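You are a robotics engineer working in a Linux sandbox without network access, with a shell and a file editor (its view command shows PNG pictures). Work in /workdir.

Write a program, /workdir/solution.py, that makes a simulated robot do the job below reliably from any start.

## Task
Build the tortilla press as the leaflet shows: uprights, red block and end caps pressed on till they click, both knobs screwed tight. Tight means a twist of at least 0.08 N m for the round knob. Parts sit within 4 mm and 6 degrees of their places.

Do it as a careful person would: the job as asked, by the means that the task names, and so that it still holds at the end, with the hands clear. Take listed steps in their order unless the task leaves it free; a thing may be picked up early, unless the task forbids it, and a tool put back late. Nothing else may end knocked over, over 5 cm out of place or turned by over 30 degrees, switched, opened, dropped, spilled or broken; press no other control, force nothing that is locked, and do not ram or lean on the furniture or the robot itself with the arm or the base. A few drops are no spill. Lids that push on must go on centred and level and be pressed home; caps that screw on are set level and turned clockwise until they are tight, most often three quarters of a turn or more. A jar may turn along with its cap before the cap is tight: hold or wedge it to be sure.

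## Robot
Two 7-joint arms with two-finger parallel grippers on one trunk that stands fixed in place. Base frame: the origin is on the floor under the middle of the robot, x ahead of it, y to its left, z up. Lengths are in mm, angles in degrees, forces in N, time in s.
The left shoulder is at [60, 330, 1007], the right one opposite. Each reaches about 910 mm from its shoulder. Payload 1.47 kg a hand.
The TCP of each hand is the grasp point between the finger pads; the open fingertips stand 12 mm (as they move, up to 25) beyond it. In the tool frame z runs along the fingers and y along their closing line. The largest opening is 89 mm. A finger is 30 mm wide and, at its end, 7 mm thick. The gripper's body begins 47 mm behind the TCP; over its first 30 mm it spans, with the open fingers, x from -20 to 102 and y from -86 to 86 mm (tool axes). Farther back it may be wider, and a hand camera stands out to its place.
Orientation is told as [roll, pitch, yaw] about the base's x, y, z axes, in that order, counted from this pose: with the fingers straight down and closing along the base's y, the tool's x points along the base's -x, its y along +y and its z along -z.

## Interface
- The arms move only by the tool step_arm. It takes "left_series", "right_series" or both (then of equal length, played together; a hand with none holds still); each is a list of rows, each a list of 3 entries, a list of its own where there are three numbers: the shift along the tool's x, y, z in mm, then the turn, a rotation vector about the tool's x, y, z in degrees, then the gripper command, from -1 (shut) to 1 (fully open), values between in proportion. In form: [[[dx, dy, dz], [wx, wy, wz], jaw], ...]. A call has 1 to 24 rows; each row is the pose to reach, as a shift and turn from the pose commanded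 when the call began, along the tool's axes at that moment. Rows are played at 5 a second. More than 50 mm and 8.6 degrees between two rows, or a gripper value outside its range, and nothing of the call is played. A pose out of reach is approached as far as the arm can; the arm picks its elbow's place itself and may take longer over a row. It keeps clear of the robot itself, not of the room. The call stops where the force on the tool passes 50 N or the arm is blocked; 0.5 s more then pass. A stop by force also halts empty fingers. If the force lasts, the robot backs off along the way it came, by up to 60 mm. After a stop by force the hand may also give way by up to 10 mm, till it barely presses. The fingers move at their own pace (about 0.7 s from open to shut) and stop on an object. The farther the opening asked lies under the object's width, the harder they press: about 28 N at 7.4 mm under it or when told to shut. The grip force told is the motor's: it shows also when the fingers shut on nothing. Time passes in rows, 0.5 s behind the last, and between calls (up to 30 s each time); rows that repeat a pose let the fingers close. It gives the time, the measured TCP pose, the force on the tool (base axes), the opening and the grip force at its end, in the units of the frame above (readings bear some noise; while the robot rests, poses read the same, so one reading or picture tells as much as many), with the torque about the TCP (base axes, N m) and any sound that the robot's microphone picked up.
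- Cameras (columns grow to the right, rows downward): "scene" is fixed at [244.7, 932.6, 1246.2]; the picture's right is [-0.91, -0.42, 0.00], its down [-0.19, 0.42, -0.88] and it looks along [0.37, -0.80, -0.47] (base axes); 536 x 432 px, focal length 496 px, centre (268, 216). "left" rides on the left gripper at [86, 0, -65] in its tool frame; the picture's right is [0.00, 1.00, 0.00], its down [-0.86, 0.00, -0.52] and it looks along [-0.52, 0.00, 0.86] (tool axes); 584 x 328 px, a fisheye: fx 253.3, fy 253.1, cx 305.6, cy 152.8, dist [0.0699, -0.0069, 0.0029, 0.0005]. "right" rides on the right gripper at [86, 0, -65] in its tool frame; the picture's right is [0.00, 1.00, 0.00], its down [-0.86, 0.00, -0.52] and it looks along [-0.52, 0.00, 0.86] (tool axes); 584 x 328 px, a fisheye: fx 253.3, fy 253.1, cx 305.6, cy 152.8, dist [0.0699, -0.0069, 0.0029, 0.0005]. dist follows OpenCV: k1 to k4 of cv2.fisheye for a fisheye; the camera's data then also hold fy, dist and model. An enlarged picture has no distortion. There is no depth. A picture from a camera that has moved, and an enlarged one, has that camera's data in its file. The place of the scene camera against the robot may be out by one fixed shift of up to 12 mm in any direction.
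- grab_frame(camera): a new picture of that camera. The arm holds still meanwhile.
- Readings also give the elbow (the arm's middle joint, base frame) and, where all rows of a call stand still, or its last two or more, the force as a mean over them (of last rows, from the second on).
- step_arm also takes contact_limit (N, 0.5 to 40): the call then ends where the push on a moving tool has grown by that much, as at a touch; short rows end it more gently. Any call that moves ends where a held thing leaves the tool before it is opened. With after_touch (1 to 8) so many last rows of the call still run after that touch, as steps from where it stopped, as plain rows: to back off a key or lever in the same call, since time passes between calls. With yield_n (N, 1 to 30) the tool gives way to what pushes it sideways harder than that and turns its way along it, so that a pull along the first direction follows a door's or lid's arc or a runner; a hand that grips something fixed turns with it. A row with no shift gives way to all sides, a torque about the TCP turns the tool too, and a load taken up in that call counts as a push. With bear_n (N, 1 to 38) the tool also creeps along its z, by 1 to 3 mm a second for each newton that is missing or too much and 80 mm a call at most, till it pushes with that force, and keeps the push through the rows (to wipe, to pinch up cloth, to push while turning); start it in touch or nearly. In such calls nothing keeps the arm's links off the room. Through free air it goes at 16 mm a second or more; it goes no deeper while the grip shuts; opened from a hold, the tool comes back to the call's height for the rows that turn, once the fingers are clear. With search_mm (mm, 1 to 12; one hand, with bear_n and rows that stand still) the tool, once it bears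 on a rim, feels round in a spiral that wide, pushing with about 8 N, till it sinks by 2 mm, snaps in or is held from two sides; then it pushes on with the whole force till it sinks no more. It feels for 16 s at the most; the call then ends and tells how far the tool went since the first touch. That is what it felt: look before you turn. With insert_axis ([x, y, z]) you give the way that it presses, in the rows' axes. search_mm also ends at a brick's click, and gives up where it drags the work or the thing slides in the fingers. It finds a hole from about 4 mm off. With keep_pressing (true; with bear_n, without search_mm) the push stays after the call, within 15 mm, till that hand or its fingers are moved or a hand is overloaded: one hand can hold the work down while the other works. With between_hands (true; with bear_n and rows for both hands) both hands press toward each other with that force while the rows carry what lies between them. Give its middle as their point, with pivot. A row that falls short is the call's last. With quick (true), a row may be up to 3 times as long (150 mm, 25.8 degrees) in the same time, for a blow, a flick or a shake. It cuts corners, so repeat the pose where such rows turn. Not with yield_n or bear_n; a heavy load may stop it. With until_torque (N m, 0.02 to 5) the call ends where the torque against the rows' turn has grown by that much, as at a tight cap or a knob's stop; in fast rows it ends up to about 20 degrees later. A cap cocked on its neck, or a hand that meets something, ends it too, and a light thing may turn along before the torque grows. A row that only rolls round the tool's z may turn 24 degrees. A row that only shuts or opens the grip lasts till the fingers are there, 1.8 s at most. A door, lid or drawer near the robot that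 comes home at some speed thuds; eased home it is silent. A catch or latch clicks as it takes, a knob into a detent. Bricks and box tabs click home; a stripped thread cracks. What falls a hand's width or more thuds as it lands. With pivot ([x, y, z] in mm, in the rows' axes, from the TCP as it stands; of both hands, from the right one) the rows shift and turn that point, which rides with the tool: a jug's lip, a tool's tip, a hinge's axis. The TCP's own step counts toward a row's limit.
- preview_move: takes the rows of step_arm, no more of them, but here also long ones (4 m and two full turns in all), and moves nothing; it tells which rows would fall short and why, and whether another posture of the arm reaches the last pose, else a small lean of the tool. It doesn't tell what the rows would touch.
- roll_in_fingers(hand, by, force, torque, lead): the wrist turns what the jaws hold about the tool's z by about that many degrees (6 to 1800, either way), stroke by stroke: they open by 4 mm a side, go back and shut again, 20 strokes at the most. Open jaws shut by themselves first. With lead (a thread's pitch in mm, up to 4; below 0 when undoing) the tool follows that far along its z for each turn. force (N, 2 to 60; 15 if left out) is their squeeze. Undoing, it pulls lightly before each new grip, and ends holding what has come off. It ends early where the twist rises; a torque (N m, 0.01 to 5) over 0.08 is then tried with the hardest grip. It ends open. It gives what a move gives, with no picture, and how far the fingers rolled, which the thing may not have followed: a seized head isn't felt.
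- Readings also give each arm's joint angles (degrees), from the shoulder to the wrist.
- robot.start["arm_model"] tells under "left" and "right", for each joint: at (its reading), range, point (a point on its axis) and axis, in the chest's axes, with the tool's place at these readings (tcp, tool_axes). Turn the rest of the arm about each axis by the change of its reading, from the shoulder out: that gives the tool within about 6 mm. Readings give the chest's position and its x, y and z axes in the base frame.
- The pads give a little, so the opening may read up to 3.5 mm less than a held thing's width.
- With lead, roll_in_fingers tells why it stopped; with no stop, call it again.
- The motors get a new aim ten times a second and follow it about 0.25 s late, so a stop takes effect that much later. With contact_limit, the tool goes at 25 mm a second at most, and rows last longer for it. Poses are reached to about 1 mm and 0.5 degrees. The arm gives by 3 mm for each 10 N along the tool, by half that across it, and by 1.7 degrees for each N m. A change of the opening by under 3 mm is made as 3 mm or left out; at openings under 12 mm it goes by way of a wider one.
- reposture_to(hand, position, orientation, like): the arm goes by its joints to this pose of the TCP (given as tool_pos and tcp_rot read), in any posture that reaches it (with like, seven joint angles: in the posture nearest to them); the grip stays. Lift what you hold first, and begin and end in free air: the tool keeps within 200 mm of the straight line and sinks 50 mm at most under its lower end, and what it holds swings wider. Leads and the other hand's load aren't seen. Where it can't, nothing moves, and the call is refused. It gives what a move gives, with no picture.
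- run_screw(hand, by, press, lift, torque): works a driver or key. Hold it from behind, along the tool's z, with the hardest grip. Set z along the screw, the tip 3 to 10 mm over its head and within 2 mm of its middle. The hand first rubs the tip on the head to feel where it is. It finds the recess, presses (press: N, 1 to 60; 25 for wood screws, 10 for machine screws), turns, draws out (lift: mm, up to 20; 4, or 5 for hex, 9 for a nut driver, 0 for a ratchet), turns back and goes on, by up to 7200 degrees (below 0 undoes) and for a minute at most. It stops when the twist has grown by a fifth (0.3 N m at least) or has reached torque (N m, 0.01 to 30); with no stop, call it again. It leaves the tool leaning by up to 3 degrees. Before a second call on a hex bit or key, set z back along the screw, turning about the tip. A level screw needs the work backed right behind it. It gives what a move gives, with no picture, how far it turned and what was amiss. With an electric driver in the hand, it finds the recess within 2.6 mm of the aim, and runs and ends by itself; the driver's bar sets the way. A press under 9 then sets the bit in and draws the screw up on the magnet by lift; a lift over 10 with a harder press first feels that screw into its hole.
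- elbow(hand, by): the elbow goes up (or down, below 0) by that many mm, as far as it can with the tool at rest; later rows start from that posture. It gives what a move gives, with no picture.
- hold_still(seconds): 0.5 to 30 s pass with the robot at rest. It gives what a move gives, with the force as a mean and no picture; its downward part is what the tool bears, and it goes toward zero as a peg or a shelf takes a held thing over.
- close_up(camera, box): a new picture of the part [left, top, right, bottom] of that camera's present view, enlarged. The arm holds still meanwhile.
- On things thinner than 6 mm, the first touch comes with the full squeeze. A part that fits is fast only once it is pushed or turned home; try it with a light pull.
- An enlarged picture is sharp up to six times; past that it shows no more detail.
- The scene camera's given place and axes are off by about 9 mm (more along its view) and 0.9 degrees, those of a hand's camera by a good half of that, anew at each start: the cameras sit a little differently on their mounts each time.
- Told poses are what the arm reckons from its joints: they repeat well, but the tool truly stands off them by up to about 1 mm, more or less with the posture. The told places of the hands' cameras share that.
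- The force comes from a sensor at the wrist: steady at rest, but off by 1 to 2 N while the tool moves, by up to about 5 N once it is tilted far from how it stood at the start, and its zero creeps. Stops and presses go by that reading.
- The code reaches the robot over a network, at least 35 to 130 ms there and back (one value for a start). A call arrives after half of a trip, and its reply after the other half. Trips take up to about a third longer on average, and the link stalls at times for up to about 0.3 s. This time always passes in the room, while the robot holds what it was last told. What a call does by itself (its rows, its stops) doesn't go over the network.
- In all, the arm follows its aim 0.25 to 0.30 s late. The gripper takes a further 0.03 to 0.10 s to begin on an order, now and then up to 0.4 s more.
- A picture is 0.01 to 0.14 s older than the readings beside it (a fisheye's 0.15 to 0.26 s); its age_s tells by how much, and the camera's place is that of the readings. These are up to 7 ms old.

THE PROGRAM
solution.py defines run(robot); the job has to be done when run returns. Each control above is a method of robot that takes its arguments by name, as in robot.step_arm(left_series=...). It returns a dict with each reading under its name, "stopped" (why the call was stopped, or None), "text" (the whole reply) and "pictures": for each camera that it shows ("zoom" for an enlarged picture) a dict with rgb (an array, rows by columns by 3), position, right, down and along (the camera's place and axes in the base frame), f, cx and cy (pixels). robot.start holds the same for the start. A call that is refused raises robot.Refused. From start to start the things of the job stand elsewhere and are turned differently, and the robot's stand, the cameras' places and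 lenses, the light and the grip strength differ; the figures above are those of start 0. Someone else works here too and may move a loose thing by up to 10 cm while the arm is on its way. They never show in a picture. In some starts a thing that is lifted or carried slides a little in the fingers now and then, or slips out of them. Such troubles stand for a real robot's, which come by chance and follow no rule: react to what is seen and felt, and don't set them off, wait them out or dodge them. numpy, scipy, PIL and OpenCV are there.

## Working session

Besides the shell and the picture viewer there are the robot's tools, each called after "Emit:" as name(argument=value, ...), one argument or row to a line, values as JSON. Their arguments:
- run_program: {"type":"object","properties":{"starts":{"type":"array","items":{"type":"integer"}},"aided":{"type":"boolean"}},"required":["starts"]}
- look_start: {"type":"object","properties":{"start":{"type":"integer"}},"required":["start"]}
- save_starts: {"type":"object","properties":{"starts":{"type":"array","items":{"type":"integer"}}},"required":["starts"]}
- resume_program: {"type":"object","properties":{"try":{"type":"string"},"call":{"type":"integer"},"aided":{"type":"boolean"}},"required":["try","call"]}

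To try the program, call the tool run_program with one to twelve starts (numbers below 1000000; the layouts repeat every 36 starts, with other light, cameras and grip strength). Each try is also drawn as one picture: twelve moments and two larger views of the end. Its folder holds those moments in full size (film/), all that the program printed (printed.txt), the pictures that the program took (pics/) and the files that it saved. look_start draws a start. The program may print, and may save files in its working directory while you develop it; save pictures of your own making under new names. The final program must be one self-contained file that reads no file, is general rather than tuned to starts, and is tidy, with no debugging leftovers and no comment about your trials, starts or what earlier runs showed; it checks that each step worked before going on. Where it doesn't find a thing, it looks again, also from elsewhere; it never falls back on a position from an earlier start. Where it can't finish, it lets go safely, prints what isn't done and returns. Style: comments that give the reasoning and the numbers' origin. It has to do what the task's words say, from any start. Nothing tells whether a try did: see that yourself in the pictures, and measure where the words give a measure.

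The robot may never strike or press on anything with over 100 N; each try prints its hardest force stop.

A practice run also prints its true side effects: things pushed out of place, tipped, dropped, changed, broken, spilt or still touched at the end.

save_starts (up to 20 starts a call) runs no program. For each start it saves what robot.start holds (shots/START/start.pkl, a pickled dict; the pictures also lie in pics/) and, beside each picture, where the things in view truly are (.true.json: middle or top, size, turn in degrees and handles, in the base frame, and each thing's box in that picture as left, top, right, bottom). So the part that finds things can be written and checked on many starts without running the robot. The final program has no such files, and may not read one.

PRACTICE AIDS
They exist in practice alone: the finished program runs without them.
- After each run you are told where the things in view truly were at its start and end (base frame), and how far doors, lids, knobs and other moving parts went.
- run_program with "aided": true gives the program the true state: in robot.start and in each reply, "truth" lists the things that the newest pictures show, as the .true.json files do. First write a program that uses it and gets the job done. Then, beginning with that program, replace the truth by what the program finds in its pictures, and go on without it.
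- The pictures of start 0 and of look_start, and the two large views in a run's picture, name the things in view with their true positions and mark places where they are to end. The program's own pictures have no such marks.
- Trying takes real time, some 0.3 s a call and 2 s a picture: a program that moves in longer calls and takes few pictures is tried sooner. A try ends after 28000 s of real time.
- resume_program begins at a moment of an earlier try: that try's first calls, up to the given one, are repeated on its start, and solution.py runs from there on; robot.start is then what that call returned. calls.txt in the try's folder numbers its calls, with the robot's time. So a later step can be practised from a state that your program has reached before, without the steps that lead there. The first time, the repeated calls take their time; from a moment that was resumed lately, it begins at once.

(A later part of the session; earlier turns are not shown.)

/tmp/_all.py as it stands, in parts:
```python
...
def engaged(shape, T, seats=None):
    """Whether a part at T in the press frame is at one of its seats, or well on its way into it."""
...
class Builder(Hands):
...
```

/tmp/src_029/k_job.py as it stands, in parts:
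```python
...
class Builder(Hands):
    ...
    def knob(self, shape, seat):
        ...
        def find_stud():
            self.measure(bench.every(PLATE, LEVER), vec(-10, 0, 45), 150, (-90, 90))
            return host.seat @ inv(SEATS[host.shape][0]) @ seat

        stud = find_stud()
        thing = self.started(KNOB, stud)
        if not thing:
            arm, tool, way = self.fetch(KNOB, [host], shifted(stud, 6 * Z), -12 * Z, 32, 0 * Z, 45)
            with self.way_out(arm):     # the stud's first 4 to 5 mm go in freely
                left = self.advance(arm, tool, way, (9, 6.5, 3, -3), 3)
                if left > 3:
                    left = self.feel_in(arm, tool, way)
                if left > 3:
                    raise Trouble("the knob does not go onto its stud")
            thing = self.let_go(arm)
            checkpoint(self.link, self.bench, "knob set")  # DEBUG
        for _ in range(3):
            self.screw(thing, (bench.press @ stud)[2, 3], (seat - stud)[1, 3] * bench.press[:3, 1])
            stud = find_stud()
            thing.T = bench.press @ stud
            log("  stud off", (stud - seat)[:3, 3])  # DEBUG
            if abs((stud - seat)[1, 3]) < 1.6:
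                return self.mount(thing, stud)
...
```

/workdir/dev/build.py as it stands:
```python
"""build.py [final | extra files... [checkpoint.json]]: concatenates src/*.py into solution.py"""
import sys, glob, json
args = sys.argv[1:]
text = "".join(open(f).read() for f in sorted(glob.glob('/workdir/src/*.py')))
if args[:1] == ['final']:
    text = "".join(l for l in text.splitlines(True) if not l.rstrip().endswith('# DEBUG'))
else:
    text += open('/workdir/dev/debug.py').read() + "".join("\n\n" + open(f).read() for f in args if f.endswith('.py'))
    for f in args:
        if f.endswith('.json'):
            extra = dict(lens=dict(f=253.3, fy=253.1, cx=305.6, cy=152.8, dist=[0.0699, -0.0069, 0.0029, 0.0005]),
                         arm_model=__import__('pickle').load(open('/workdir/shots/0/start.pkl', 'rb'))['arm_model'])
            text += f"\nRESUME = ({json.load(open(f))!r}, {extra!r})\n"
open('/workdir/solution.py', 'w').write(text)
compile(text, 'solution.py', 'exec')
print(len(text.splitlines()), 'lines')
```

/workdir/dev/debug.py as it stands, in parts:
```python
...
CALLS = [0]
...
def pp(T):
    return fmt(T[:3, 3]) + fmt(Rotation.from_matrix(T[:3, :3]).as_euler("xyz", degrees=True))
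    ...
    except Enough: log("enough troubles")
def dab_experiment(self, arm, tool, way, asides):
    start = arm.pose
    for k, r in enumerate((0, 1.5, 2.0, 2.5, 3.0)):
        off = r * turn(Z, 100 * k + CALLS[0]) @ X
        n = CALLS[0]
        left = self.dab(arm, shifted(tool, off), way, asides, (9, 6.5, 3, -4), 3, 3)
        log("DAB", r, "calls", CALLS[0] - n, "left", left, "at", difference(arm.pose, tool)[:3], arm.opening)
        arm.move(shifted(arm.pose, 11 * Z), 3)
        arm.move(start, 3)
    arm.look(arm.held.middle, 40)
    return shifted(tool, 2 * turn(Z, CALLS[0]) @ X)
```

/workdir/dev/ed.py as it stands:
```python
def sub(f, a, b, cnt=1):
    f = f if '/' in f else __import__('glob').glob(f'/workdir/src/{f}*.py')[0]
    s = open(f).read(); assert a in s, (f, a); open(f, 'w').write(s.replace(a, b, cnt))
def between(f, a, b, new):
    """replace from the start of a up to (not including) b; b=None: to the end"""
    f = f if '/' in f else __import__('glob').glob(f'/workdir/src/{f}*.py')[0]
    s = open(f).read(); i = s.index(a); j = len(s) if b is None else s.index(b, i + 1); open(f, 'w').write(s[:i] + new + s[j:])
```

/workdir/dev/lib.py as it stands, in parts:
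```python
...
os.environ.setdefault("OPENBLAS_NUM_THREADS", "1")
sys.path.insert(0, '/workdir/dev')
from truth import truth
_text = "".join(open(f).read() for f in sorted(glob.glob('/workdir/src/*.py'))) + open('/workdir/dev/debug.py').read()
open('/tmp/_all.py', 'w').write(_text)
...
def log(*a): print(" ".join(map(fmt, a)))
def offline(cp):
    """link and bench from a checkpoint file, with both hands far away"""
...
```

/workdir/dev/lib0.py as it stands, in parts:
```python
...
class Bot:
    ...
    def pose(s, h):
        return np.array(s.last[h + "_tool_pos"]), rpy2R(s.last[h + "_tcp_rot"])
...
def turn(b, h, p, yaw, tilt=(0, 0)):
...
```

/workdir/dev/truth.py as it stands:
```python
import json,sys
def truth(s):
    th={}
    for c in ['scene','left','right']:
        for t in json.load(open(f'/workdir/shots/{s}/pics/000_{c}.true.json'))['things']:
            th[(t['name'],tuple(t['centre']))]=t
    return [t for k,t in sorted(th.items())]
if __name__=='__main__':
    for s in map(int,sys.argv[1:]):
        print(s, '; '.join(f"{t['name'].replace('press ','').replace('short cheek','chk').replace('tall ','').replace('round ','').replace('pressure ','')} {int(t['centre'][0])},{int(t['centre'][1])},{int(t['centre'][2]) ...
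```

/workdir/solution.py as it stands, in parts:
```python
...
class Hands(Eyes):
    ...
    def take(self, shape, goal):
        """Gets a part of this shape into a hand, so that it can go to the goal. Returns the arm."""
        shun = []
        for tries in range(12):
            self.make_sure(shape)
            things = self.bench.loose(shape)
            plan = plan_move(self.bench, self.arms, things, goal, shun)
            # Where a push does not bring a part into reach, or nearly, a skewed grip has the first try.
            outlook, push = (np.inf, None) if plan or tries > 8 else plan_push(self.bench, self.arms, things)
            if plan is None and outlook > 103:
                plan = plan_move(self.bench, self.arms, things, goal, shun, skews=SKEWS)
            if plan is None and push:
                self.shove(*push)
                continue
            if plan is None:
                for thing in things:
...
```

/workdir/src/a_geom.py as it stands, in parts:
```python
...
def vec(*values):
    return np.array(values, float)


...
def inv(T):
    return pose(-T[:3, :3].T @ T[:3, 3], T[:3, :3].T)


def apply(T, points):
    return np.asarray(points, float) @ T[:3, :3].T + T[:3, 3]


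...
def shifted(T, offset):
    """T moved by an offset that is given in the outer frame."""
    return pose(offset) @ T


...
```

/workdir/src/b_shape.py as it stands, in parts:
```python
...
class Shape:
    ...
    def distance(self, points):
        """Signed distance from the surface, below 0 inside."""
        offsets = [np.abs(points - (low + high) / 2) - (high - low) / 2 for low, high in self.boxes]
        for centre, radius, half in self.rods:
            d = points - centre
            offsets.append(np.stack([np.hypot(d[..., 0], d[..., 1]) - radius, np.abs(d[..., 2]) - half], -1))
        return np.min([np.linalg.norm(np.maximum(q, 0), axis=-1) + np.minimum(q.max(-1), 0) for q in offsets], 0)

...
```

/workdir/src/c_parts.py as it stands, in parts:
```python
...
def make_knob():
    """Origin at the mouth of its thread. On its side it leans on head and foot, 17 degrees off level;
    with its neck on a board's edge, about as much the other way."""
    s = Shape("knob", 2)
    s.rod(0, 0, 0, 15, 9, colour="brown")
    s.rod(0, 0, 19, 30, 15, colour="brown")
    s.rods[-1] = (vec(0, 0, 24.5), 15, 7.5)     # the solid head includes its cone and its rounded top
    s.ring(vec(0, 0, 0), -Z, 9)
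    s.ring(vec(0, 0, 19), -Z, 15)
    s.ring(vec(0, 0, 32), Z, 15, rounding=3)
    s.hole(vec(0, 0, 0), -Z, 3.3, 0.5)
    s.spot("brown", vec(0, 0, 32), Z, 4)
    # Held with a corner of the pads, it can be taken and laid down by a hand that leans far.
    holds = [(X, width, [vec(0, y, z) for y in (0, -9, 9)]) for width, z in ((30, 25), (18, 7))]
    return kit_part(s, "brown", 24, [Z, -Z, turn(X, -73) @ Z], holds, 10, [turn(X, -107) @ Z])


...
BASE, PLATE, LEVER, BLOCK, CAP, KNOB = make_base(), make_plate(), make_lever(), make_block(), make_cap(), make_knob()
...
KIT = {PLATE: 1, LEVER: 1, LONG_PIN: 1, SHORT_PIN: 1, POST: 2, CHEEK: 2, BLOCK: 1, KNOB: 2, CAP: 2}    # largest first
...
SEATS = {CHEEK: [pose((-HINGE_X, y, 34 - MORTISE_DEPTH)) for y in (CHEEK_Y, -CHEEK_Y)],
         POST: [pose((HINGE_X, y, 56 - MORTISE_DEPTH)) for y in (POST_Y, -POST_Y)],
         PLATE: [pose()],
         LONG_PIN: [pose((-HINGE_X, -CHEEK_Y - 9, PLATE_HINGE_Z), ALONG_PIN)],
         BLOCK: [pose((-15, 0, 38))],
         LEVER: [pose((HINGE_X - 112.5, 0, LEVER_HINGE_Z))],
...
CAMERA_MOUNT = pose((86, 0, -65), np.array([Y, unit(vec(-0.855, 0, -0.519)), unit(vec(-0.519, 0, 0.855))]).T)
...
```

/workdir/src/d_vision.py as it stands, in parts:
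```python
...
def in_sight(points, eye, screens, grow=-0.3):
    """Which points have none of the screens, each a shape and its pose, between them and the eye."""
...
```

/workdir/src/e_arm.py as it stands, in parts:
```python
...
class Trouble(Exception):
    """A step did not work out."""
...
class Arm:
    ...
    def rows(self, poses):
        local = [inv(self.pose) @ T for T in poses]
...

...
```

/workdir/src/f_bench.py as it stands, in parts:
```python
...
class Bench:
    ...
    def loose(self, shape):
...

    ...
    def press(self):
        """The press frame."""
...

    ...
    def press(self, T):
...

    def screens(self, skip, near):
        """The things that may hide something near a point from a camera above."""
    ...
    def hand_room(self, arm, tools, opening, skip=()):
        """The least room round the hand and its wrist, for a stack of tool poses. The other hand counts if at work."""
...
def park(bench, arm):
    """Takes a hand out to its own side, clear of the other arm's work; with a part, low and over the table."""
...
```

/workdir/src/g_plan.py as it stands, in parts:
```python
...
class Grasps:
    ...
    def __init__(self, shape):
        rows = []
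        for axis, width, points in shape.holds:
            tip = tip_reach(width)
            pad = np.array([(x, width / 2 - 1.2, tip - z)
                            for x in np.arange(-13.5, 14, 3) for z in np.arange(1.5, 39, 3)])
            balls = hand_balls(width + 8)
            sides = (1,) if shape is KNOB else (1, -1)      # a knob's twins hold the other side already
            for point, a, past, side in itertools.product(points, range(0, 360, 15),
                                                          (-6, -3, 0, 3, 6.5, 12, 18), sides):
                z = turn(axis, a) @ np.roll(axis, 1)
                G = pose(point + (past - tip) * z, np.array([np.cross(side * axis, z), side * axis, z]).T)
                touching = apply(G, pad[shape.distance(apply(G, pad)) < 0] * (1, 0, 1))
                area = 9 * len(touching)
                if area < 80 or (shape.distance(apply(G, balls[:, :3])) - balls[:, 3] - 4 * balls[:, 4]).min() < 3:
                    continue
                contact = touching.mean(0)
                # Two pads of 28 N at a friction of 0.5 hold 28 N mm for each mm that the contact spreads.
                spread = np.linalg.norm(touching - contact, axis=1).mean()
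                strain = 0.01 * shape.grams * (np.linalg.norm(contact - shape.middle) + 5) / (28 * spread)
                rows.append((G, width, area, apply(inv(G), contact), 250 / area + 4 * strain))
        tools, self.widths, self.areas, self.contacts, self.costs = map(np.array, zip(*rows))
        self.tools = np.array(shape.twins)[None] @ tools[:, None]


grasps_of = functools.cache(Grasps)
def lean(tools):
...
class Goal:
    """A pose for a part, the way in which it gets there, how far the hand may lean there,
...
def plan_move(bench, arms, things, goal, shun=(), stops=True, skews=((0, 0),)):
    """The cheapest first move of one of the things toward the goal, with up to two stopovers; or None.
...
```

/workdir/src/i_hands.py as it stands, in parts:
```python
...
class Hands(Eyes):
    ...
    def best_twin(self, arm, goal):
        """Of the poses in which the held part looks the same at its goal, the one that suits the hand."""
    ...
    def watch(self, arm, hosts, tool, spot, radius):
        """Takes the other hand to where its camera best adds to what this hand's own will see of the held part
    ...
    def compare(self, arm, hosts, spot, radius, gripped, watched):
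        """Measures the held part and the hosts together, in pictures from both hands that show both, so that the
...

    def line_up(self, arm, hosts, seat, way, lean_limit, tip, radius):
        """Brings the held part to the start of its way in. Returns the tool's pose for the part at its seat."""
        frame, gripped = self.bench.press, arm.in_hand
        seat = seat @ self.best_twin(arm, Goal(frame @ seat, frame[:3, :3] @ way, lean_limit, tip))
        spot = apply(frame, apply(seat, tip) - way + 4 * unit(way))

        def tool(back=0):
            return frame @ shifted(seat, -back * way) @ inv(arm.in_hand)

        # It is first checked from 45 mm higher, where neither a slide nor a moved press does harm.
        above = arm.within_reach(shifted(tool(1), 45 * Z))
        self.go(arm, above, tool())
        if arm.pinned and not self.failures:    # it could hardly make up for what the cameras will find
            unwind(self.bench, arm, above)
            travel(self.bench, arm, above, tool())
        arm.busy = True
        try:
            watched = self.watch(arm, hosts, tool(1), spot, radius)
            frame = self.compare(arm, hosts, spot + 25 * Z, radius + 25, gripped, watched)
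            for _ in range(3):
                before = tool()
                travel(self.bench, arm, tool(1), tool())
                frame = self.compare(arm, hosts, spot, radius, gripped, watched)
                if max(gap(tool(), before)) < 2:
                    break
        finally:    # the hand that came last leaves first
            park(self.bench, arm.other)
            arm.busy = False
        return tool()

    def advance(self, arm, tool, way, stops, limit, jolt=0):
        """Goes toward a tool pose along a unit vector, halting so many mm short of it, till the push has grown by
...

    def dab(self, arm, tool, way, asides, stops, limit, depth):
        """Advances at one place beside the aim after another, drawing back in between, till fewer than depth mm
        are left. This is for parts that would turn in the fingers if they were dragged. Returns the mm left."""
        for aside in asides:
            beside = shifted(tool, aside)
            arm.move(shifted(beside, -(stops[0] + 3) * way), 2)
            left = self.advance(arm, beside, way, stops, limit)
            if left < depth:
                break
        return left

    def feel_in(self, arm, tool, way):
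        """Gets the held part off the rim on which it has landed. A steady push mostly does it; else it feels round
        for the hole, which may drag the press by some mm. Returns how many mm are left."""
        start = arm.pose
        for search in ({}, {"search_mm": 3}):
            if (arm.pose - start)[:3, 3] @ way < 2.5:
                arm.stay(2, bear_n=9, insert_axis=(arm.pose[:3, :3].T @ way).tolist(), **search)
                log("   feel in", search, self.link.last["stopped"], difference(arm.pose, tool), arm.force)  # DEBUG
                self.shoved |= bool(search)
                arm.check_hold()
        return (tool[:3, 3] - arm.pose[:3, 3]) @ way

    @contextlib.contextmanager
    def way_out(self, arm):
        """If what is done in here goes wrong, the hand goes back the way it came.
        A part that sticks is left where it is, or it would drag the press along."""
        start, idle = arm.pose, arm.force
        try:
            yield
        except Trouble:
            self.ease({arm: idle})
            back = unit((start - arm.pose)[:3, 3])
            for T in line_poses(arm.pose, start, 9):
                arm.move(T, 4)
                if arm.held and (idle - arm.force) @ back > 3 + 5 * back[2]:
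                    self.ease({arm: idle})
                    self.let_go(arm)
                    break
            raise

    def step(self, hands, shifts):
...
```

```bash
cd /workdir; f=runs/041_start58; grep -h "^inspect knob\|^push\|TROUBLE" $f/log.txt | tail -24 | sed 's/np.float64//g; s/\([0-9]\.[0-9][0-9]\)[0-9]*/\1/g; s/  */ /g' | cut -c1-150; sed -n 215,305p src/g_plan.py
```

```text
inspect knob 3 0.30 [624.7 29.6 789.7][-10.2 -5 -11.6] (81.84 16.51)
inspect knob 2 0.83 [671.6 -118.3 749.6][72 -17.1 -4.4] (5.36 19.10)
TROUBLE the lever's knob no hand can take the knob
inspect knob 3 0.23 [823.1 -271.8 776.6][177.3 5.7 -176.2] (18.40 171.32)
inspect knob 3 0.50 [690.3 141 746.5][58.2 3.2 -106.5] (31.65 125.84)
inspect knob 2 0.84 [671.3 -118.1 749.8][73.2 -17.1 -3.6] (9.63 83.13)
TROUBLE the lever's knob no hand can take the knob
inspect knob 3 0.47 [896.1 420.4 743.5][29.8 2 0.5] (38.78 175.46)
inspect knob 3 0.48 [695.8 141 749.2][60.5 -38.9 -80.1] (53.93 136.31)
inspect knob 4 0.45 [907.7 414.1 776][-167.6 1.7 -170.4] (60.78 90.37)
inspect knob 3 0.50 [916.3 410 741.1][7.2 0.8 -171.6] (30.37 169.89)
inspect knob 3 0.31 [705.1 -339.2 779][-179.8 3.5 -176.5] (7.45 7.63)
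inspect knob 3 0.49 [663.3 143.3 742.9][-11.3 12 11.6] (59.33 156.08)
inspect knob 3 0.49 [892.3 386.6 772.2][-173 2 -176.8] (53.99 171.75)
TROUBLE the lever's knob a knob cannot be made out
inspect knob 5 0.51 [887.2 381.8 780.4][-178.6 3 9.9] (6.44 177.28)
inspect knob 4 0.50 [882.3 463.1 773.1][173.7 13.2 -163.5] (5.86 8.54)
TROUBLE the lever's knob a knob is nowhere to be seen
inspect knob 2 0.84 [671.6 -118.1 750][61.1 -56.5 14.4] (2.14 29.77)
TROUBLE the lever's knob no hand can take the knob
inspect knob 3 0.23 [818.7 -288.9 775.5][-1.7 -4 -12] (3.30 6.63)
inspect knob 3 0.47 [683.2 146.2 758.3][65.9 14.7 -94.5] (18.61 127.05)
inspect knob 2 0.83 [671.7 -118.2 749.8][73.9 -11.6 -5.9] (7.04 78.75)
TROUBLE the lever's knob no hand can take the knob
    stays within 40 degrees of square to its side. It bears on its corners, so the friction of the table
    acts as if it were gathered on a ring through them."""
    T, ring = thing.T, thing.shape.radius
    for pushed in range(0, 90, 5):
        before, touch = thing.shape.distance(apply(inv(T), point + np.outer((pushed - 5, pushed), way)))
        if before - touch < 5 * np.cos(np.radians(40)):
            return
        middle = apply(T, thing.shape.middle)
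        lever = (point + pushed * way - middle) * (1, 1, 0)
        shift = 5 * (ring ** 2 * way + lever * (lever @ way)) / (ring ** 2 + lever @ lever)
        T = pose(middle + shift, turn(Z, np.degrees(np.cross(lever, shift)[2]) / ring ** 2)) @ pose(-middle) @ T
        yield T


def dropped(bench, shape, T):
    """A part that has been pushed off its prop comes to lie flat on the table."""
    up = max(np.r_[T[:3, :3].T, -T[:3, :3].T], key=lambda axis: axis[2])
    flat = pose(T[:3, 3], aligning(up, Z) @ T[:3, :3])
    flat = shifted(flat, (bench.table - apply(flat, shape.corners)[:, 2].min()) * Z)
    return flat if bench.room(apply(flat, shape.samples[:, :3]), table=False).min() > 0 else T


def push_lines(thing):
    """Points on the sides of a part, at half of its height there, with level ways to push them."""
    shape, axes = thing.shape, thing.T[:3, :3].T
    sizes = np.ptp(shape.corners, axis=0)
    for normal, along in itertools.permutations(np.argsort(np.abs(axes[:, 2]))[:2]):
        for side, offset in itertools.product((-1, 1), {0, 11 - sizes[along] / 2, sizes[along] / 2 - 11}):
            point = thing.middle + side * sizes[normal] / 2 * axes[normal] + offset * axes[along]
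            for bearing in (0, -22, 22):
                yield point, turn(Z, heading(-side * axes[normal]) + bearing) @ X


def push_tools(arm, thing, point, way):
    """Tool poses, upright or leaning outward, with the shut fingertips 5 mm short of a point
    and at least 6 mm under the top of the part."""
    out, balls = heading(point - arm.shoulder), hand_balls(0)
    leans = [(0, 0), *itertools.product((25, 45, 58), (-30, 0, 30))]
    tools = np.array([pose(point + up * Z, hand_rotation(out + bearing + twist, tilt * turn(Z, out + bearing) @ -Y))
                      for up in (3, -1) for tilt, bearing in leans for twist in (90, 180, 270)])
    lowest = (balls[:, :3] @ tools[:, 2, :3].T - balls[:, 3:4]).min(0)
    tools[:, :3, 3] -= np.c_[tip_reach(0) * tools[:, :2, 2], lowest]
    for _ in range(40):
        close = (thing.shape.distance(apply_each(inv(thing.T) @ tools, balls[:, :3])) - balls[:, 3]).min(1) < 5
        tools[close, :3, 3] -= 1.5 * way
    return tools[~close]


def hardship(bench, arms, thing):
    """The cost of the best grasp. If there is none, a hundred times the share of its length that an arm would need."""
    cost, grasps = min(min(pick_options(bench, arm, thing)[0].min() for arm in arms), 130), grasps_of(thing.shape)
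    arm = min(arms, key=lambda arm: np.linalg.norm(arm.shoulder - thing.middle))
    for width in np.unique(grasps.widths) if cost > 99 else ():
        tools = (thing.T @ grasps.tools[grasps.widths == width]).reshape(-1, 4, 4)
        tools = tools[lean(tools) < LEAN_LIMIT]
        stretch = np.maximum(arm.posture(tools)[0], 0.99)
        cost = 100 * stretch[bench.hand_room(arm, tools, width + RELEASE_PLAY, [thing]) > 1.5].min(initial=cost / 100)
    return cost


def plan_push(bench, arms, things):
    """The push that best helps to take one of the things. Returns the hardship after it, and None or the push:
    the arm, the thing, the tool's pose before it, the tool's shift, and where the thing should end."""
    def finger_costs(bench, arm, tools):
        return np.where(bench.hand_room(arm, tools, 0) > 2.5, arm_cost(arm, tools), np.inf)

    options = [(np.inf, np.inf, None)]
    for thing in things:
        rest, outline = Bench(), np.r_[thing.shape.corners, thing.shape.samples[::2, :3]]
        rest.table, rest.things = bench.table, [other for other in bench.things if other is not thing]
        heights, before = apply(thing.T, outline)[:, 2], hardship(bench, arms, thing)
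        if np.ptp(heights) > 45:    # on end, it would topple
            continue
        # What it lies on may touch its foot, so only the part of it above that needs room.
        outline = outline[heights > heights.min() + 3]
        least = min(rest.room(apply(thing.T, outline)).min() - 1, 2)
        for (point, way), arm in itertools.product(push_lines(thing), arms):
            tools = push_tools(arm, thing, point, way)
            costs, steps = finger_costs(rest, arm, tools), []
            for k, T in enumerate(slide(thing, point, way)):
                shift = 5 * (k + 2) * way
                costs = np.maximum(costs, finger_costs(rest, arm, pose(shift) @ tools))
                if not np.isfinite(costs).any() or rest.room(apply(T, outline)).min() < least:
                    break
                steps.append((costs.min() / 2 + k / 10, tools[costs.argmin()], shift, T))
            for cost, tool, shift, T in steps[:2:-3]:
                T = dropped(rest, thing.shape, T)
                after = hardship(rest, arms, Thing(thing.shape, T))
                if after < before - 3:
                    options.append((after + cost, after, (arm, thing, tool, shift, T)))
    return min(options, key=lambda option: option[0])[1:]
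```

View /workdir/runs/041_start58/ov_1578_inspect_knob.jpg

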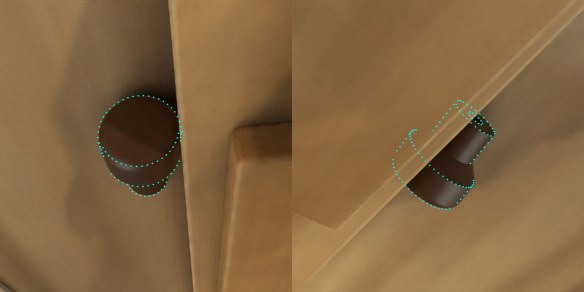

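```bash
cd /workdir; cp dev/src_040/k_job.py src/k_job.py; cat > /tmp/e.py <<'EOF'
import sys; sys.path.insert(0,'/workdir/dev')
from ed import *
between('i','    def dab(self','    def feel_in(self','')
sub('i','''    def line_up(self, arm,''','''    @contextlib.contextmanager
    def watching(self, arm, hosts, tool, spot, radius):
        """Meanwhile the other hand's camera watches, if there is a place for it. Gives whether there is."""
        arm.busy = True
        try:
            yield self.watch(arm, hosts, tool, spot, radius)
        finally:    # the hand that came last leaves first
            park(self.bench, arm.other)
            arm.busy = False

    def line_up(self, arm,''')
sub('i','''        arm.busy = True
        try:
            watched = self.watch(arm, hosts, tool(1), spot, radius)
            frame = self.compare(''','''        with self.watching(arm, hosts, tool(1), spot, radius) as watched:
            frame = self.compare(''')
sub('i','''                    break
        finally:    # the hand that came last leaves first
            park(self.bench, arm.other)
            arm.busy = False
        return tool()
''','''                    break
        return tool()
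''')
sub('k','''            with self.way_out(arm):     # the stud's first 4 to 5 mm go in freely
                left = self.advance(arm, tool, way, (9, 6.5, 3, -3), 3)
                if left > 3:
                    left = self.feel_in(arm, tool, way)
                if left > 3:
                    raise Trouble("the knob does not go onto its stud")
''','''            tool = inject(self, tool)  # DEBUG
            with self.way_out(arm):
                # The stud's first 4 to 5 mm go in freely. A knob that sinks much farther has missed it.
                left = self.advance(arm, tool, way, (9, 6.5, 3, -4), 3)
                on = -2.5 < left < 3
                # Feeling round may turn it in the fingers, which feigns sinking. So a fresh line-up is tried first,
                # and the cameras have the last word.
                if left > 3 and self.failures and self.feel_in(arm, tool, way) < 3:
                    spot = arm.held.T[:3, 3]
                    with self.watching(arm, [host], arm.pose, spot, 45) as watched:
                        frame = self.compare(arm, [host], spot, 45, arm.in_hand, watched)
                    on = engaged(shape, inv(frame) @ arm.held.T, [stud])
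                    log("CHECK", on, pp(inv(frame @ stud) @ arm.held.T), arm.opening)  # DEBUG
                if not on:
                    raise Trouble("the knob does not go onto its stud")
''')
sub('c','''    holds = [(X, width, [vec(0, y, z) for y in (0, -9, 9)]) for width, z in ((30, 25), (18, 7))]
''','''    holds = [(X, width, [vec(0, y, z) for y in (0, -9, 9)]) for width, z in ((30, 25), (18, 7))]
    holds.append((Z, 32, [vec(0, y, 16) for y in (0, -9, 9)]))      # for when it has rolled against a wall
''')
sub('g','''            sides = (1,) if shape is KNOB else (1, -1)      # a knob's twins hold the other side already
            for point, a, past, side in itertools.product(points, range(0, 360, 15),
                                                          (-6, -3, 0, 3, 6.5, 12, 18), sides):
''','''            angles, sides = range(0, 360, 15), (1, -1)
            if shape is KNOB:       # its twins hold the other angles about its axis already, and so its other side
                angles, sides = ([0], sides) if axis[2] else (angles, [1])
            for point, a, past, side in itertools.product(points, angles, (-6, -3, 0, 3, 6.5, 12, 18), sides):
''')
sub('g','''                touching = apply(G, pad[shape.distance(apply(G, pad)) < 0] * (1, 0, 1))
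''','''                gaps = np.maximum(shape.distance(apply(G, pad)), shape.distance(apply(G, pad * (1, -1, 1))))
                touching = apply(G, pad[gaps < 0] * (1, 0, 1))
''')
sub('g','''                rows.append((G, width, area, apply(inv(G), contact), 250 / area + 4 * strain))
''','''                contact, cost = apply(inv(G), contact), 250 / area + 4 * strain
                if shape is KNOB:   # near the pads' edge, a small slide squeezes it out; end to end, it lies aslant
                    cost += abs(contact[0]) / 8 + 3 * axis[2]
                rows.append((G, width, area, contact, cost))
''')
EOF
cat > /tmp/g.py <<'EOF'
exec(open('/workdir/dev/lib.py').read())
out={s.name:(grasps_of(s).tools[:,0],grasps_of(s).costs) for s in KIT}
pickle.dump(out,open(sys.argv[1],'wb'))
EOF
python3 /tmp/g.py /tmp/g0.pkl; python3 /tmp/e.py; python3 /tmp/g.py /tmp/g1.pkl; python3 - <<'EOF'
import pickle,numpy as np
a,b=(pickle.load(open(f'/tmp/g{k}.pkl','rb')) for k in (0,1))
for n in a: print(n,len(a[n][1]),len(b[n][1]), len(a[n][1])==len(b[n][1]) and np.abs(a[n][1]-b[n][1]).max())
EOF
ls runs/041_start*/cp_*long_pins_cap* runs/038_start*/cp_*long_pins_cap* runs/041_start58/cp_*knob*
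```

```text
plate 59 59 0.0
lever 953 953 0.0
long pin 794 794 0.0
short pin 856 856 0.0
post 4534 4534 0.0
cheek 2644 2644 0.0
block 1344 1344 0.0
knob 362 398 False
cap 1088 1088 0.0
runs/038_start18/cp_1139_the_long_pins_cap.json
runs/038_start19/cp_1116_the_long_pins_cap.json
runs/038_start2/cp_1031_the_long_pins_cap.json
runs/038_start20/cp_1100_the_long_pins_cap.json
runs/038_start36/cp_1105_the_long_pins_cap.json
runs/038_start40/cp_1279_the_long_pins_cap.json
runs/038_start6/cp_1010_the_long_pins_cap.json
runs/038_start7/cp_1074_the_long_pins_cap.json
runs/041_start37/cp_1092_the_long_pins_cap.json
runs/041_start42/cp_0989_the_long_pins_cap.json
runs/041_start54/cp_1209_the_long_pins_cap.json
runs/041_start58/cp_0964_the_long_pins_cap.json
runs/041_start58/cp_0995_taken_knob.json
runs/041_start58/cp_1188_knob_set.json
runs/041_start58/cp_1275_the_plates_knob.json
runs/041_start58/cp_1301_taken_knob.json
runs/041_start58/cp_1509_knob_set.json
runs/041_start62/cp_1341_the_long_pins_cap.json
runs/041_start70/cp_1215_the_long_pins_cap.json
```

```bash
cd /workdir; python3 - <<'EOF'
s=open('dev/debug.py').read()
s=s[:s.index('def dab_experiment')]+'''def inject(self, tool):
    """aiming errors: 2.5 to 4 mm in the first two attempts"""
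    r = (2.5, 2.5 + CALLS[0] % 4 / 2, 0, 0, 0, 0, 0, 0, 0)[self.failures]
    log("INJECT", r)
    return shifted(tool, r * turn(Z, 77 * CALLS[0]) @ X)
'''
open('dev/debug.py','w').write(s)
EOF
cat > /tmp/a.py <<'EOF'
exec(open('/workdir/dev/lib.py').read())
for cp in sorted(glob.glob('/workdir/runs/0[34][81]_start*/cp_*long_pins_cap*')):
    link,bench=offline(cp); out=cp.split('/')[3]
    for k in (0,1):
        goal=Goal(bench.press@shifted(SEATS[KNOB][k],6*Z),bench.press[:3,:3]@(-12*Z),32,0*Z)
        p=plan_move(bench,link.arms,bench.loose(KNOB),goal)
        b=Builder(link,bench); p.arm.held,p.arm.in_hand,p.arm.width=p.thing,p.in_hand,p.width
        if p.goal is goal:
            tool=goal.T@b.best_twin(p.arm,goal)@inv(p.in_hand); spot=goal.T[:3,3]+12*Z
            out+=f" | {p.cost:.1f} {p.arm.side[0]} x={apply(p.in_hand,25*Z)[0]:.0f} lean={lean(tool):.0f} room={bench.hand_room(p.arm,tool[None],39,[p.thing])[0]:.1f} sight={int(in_sight(apply(shifted(tool,12*Z),CAMERA_MOUNT[:3,3])[None],spot,bench.screens([p.thing],spot))[0])}"
        else: out+=f" | {p.cost:.1f} stop w={p.width}"
        p.arm.held=None
    print(out,flush=True)
link,bench=offline('/workdir/runs/041_start58/cp_1509_knob_set.json')
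th=bench.loose(KNOB)[0]; th.T=pose((671.5,-118.2,749.8),Rotation.from_euler('xyz',(73,-17,-4),degrees=True).as_matrix())
goal=Goal(bench.press@shifted(SEATS[KNOB][1],6*Z),bench.press[:3,:3]@(-12*Z),32,0*Z)
p=plan_move(bench,link.arms,[th],goal); print(p and (p.cost,p.arm.side,p.width,p.opening,pp(th.T@p.tool),pp(p.goal.T)))
EOF
timeout 570 python3 /tmp/a.py 2>&1 | tail -20
```

```text
031_start10 | 2.3 l x=-0 lean=15 room=7.8 sight=1 | 2.1 l x=0 lean=15 room=16.4 sight=1
031_start14 | 2.6 l x=0 lean=15 room=12.7 sight=1 | 2.2 l x=0 lean=0 room=22.8 sight=1
031_start15 | 2.3 l x=-0 lean=15 room=11.2 sight=1 | 1.8 l x=0 lean=0 room=19.7 sight=1
031_start4 | 2.3 l x=-0 lean=15 room=9.9 sight=1 | 1.9 l x=0 lean=0 room=18.7 sight=1
031_start9 | 2.3 l x=-0 lean=15 room=9.0 sight=1 | 1.8 l x=0 lean=0 room=18.9 sight=1
038_start18 | 2.3 l x=-0 lean=15 room=10.8 sight=1 | 1.8 l x=0 lean=0 room=18.7 sight=1
038_start19 | 2.2 r x=0 lean=15 room=9.4 sight=1 | 1.8 l x=0 lean=0 room=19.8 sight=1
038_start2 | 2.3 l x=-0 lean=15 room=9.1 sight=1 | 1.8 l x=0 lean=0 room=19.2 sight=1
038_start20 | 2.3 l x=-0 lean=15 room=11.3 sight=1 | 1.8 l x=0 lean=0 room=18.5 sight=1
038_start36 | 2.3 l x=-0 lean=15 room=12.1 sight=1 | 1.8 l x=0 lean=0 room=19.4 sight=1
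038_start40 | 2.2 l x=0 lean=15 room=9.0 sight=1 | 1.8 l x=0 lean=0 room=18.8 sight=1
038_start6 | 2.2 r x=-0 lean=15 room=8.7 sight=1 | 1.8 r x=0 lean=0 room=20.1 sight=1
038_start7 | 2.3 l x=-0 lean=15 room=11.9 sight=1 | 1.8 l x=0 lean=0 room=19.0 sight=1
041_start37 | 2.2 r x=-0 lean=15 room=10.0 sight=1 | 1.9 l x=0 lean=0 room=19.9 sight=1
041_start42 | 2.2 r x=0 lean=0 room=4.0 sight=1 | 1.8 r x=0 lean=0 room=20.0 sight=1
041_start54 | 2.3 l x=0 lean=15 room=8.2 sight=1 | 1.8 l x=0 lean=0 room=18.8 sight=1
041_start58 | 2.3 l x=-0 lean=15 room=8.8 sight=1 | 1.8 l x=0 lean=0 room=18.7 sight=1
041_start62 | 2.2 l x=0 lean=15 room=8.9 sight=1 | 1.8 l x=0 lean=0 room=18.6 sight=1
041_start70 | 2.2 l x=-0 lean=15 room=9.8 sight=1 | 2.1 l x=-0 lean=15 room=16.7 sight=1
(np.float64(16.968992292311746), 'right', np.int64(32), np.float64(48.0), '[677.9 -128.6 775.3][163.7 -2.6 -8.3]', '[477.3 -334.9 760.2][73 0 0]')
```

```bash
cd /workdir; cat >> dev/debug.py <<'EOF'
FORCED = []
def force_end_grip(self, plan, shape, things, goal):
    lying = [t for t in things if abs(t.T[2, 2]) < 0.5]
    if shape is not KNOB or FORCED or not lying: return plan
    FORCED.append(1)
    g = grasps_of(KNOB); keep = g.costs; g.costs = np.where(g.widths == 32, keep, 1e3)
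    forced = plan_move(self.bench, self.arms, lying[:1], goal); g.costs = keep
    log("FORCED", forced and forced.width)
    return forced if forced and forced.width == 32 else plan
EOF
python3 - <<'EOF'
import sys; sys.path.insert(0,'/workdir/dev')
from ed import *
sub('i','''            # Where a push does not bring''','''            plan = force_end_grip(self, plan, shape, things, goal)  # DEBUG
            # Where a push does not bring''')
EOF
grep -n "def stop_on_trouble" -B2 -A5 dev/debug.py; sed -i '/def stop_on_trouble/,/^def /s/\b7\b/16/' dev/debug.py;  grep -n "def stop_on_trouble" -A4 dev/debug.py; python3 dev/build.py final; python3 dev/lint.py; cp solution.py dev/final_042pre.py; python3 dev/build.py; timeout 300 python3 dev/t_smoke.py 2>&1 | tail -5
```

```text
71-class Enough(BaseException): pass
72-TROUBLES = [0, 7]
73:def stop_on_trouble():
74-    TROUBLES[0] += 1
75-    if TROUBLES[0] >= TROUBLES[1]: raise Enough()
76-def start_up(robot):
77-    """link and bench, from the truth or from an embedded checkpoint"""
78-    if RESUME is None:
73:def stop_on_trouble():
74-    TROUBLES[0] += 1
75-    if TROUBLES[0] >= TROUBLES[1]: raise Enough()
76-def start_up(robot):
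77-    """link and bench, from the truth or from an embedded checkpoint"""
2770 lines
undefined []
unused defs []
unused globals []
unused attrs set()
2770 lines; lengths over 120/130/140: [0, 0, 0]
['for shape in KIT:   # a part that is taken to lie elsewhere might be run into, o']
2981 lines
   left step_arm [36, 39, 39, 39, 39, 39, 39, 39, 39, 39, 39, 0] jaw -1.0 [556.9 470 941.1][180 0 -40]
   right step_arm [0, 37, 37, 37, 37, 37, 37, 37, 37, 37, 37, 37, 37, 37, 37, 37, 36, 36] jaw 1.0 [500 70 960][180 0 180]
1.3762474060058594
   right step_arm [27, 27] jaw 0.05 [566.1 -32.8 918.3][-180 45 -174.7]
   right step_arm [0, 4, 4, 4, 4, 4, 4, 4, 0] jaw -1.0 [591.5 -30.4 918.3][-180 0 -180]
```

```bash
cd /workdir; sed -i 's/^TROUBLES = \[0, 7\]/TROUBLES = [0, 14]/' dev/debug.py; python3 dev/build.py; grep -n "^TROUBLES\|inject(\|force_end_grip(" solution.py; du -sh runs | cut -f1; df -h /workdir | tail -1
```

```text
2981 lines
2104:            plan = force_end_grip(self, plan, shape, things, goal)  # DEBUG
2724:            tool = inject(self, tool)  # DEBUG
2903:TROUBLES = [0, 14]
2968:def inject(self, tool):
2974:def force_end_grip(self, plan, shape, things, goal):
516M
/dev/vda        252G  2.0G   80G   3% /
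```

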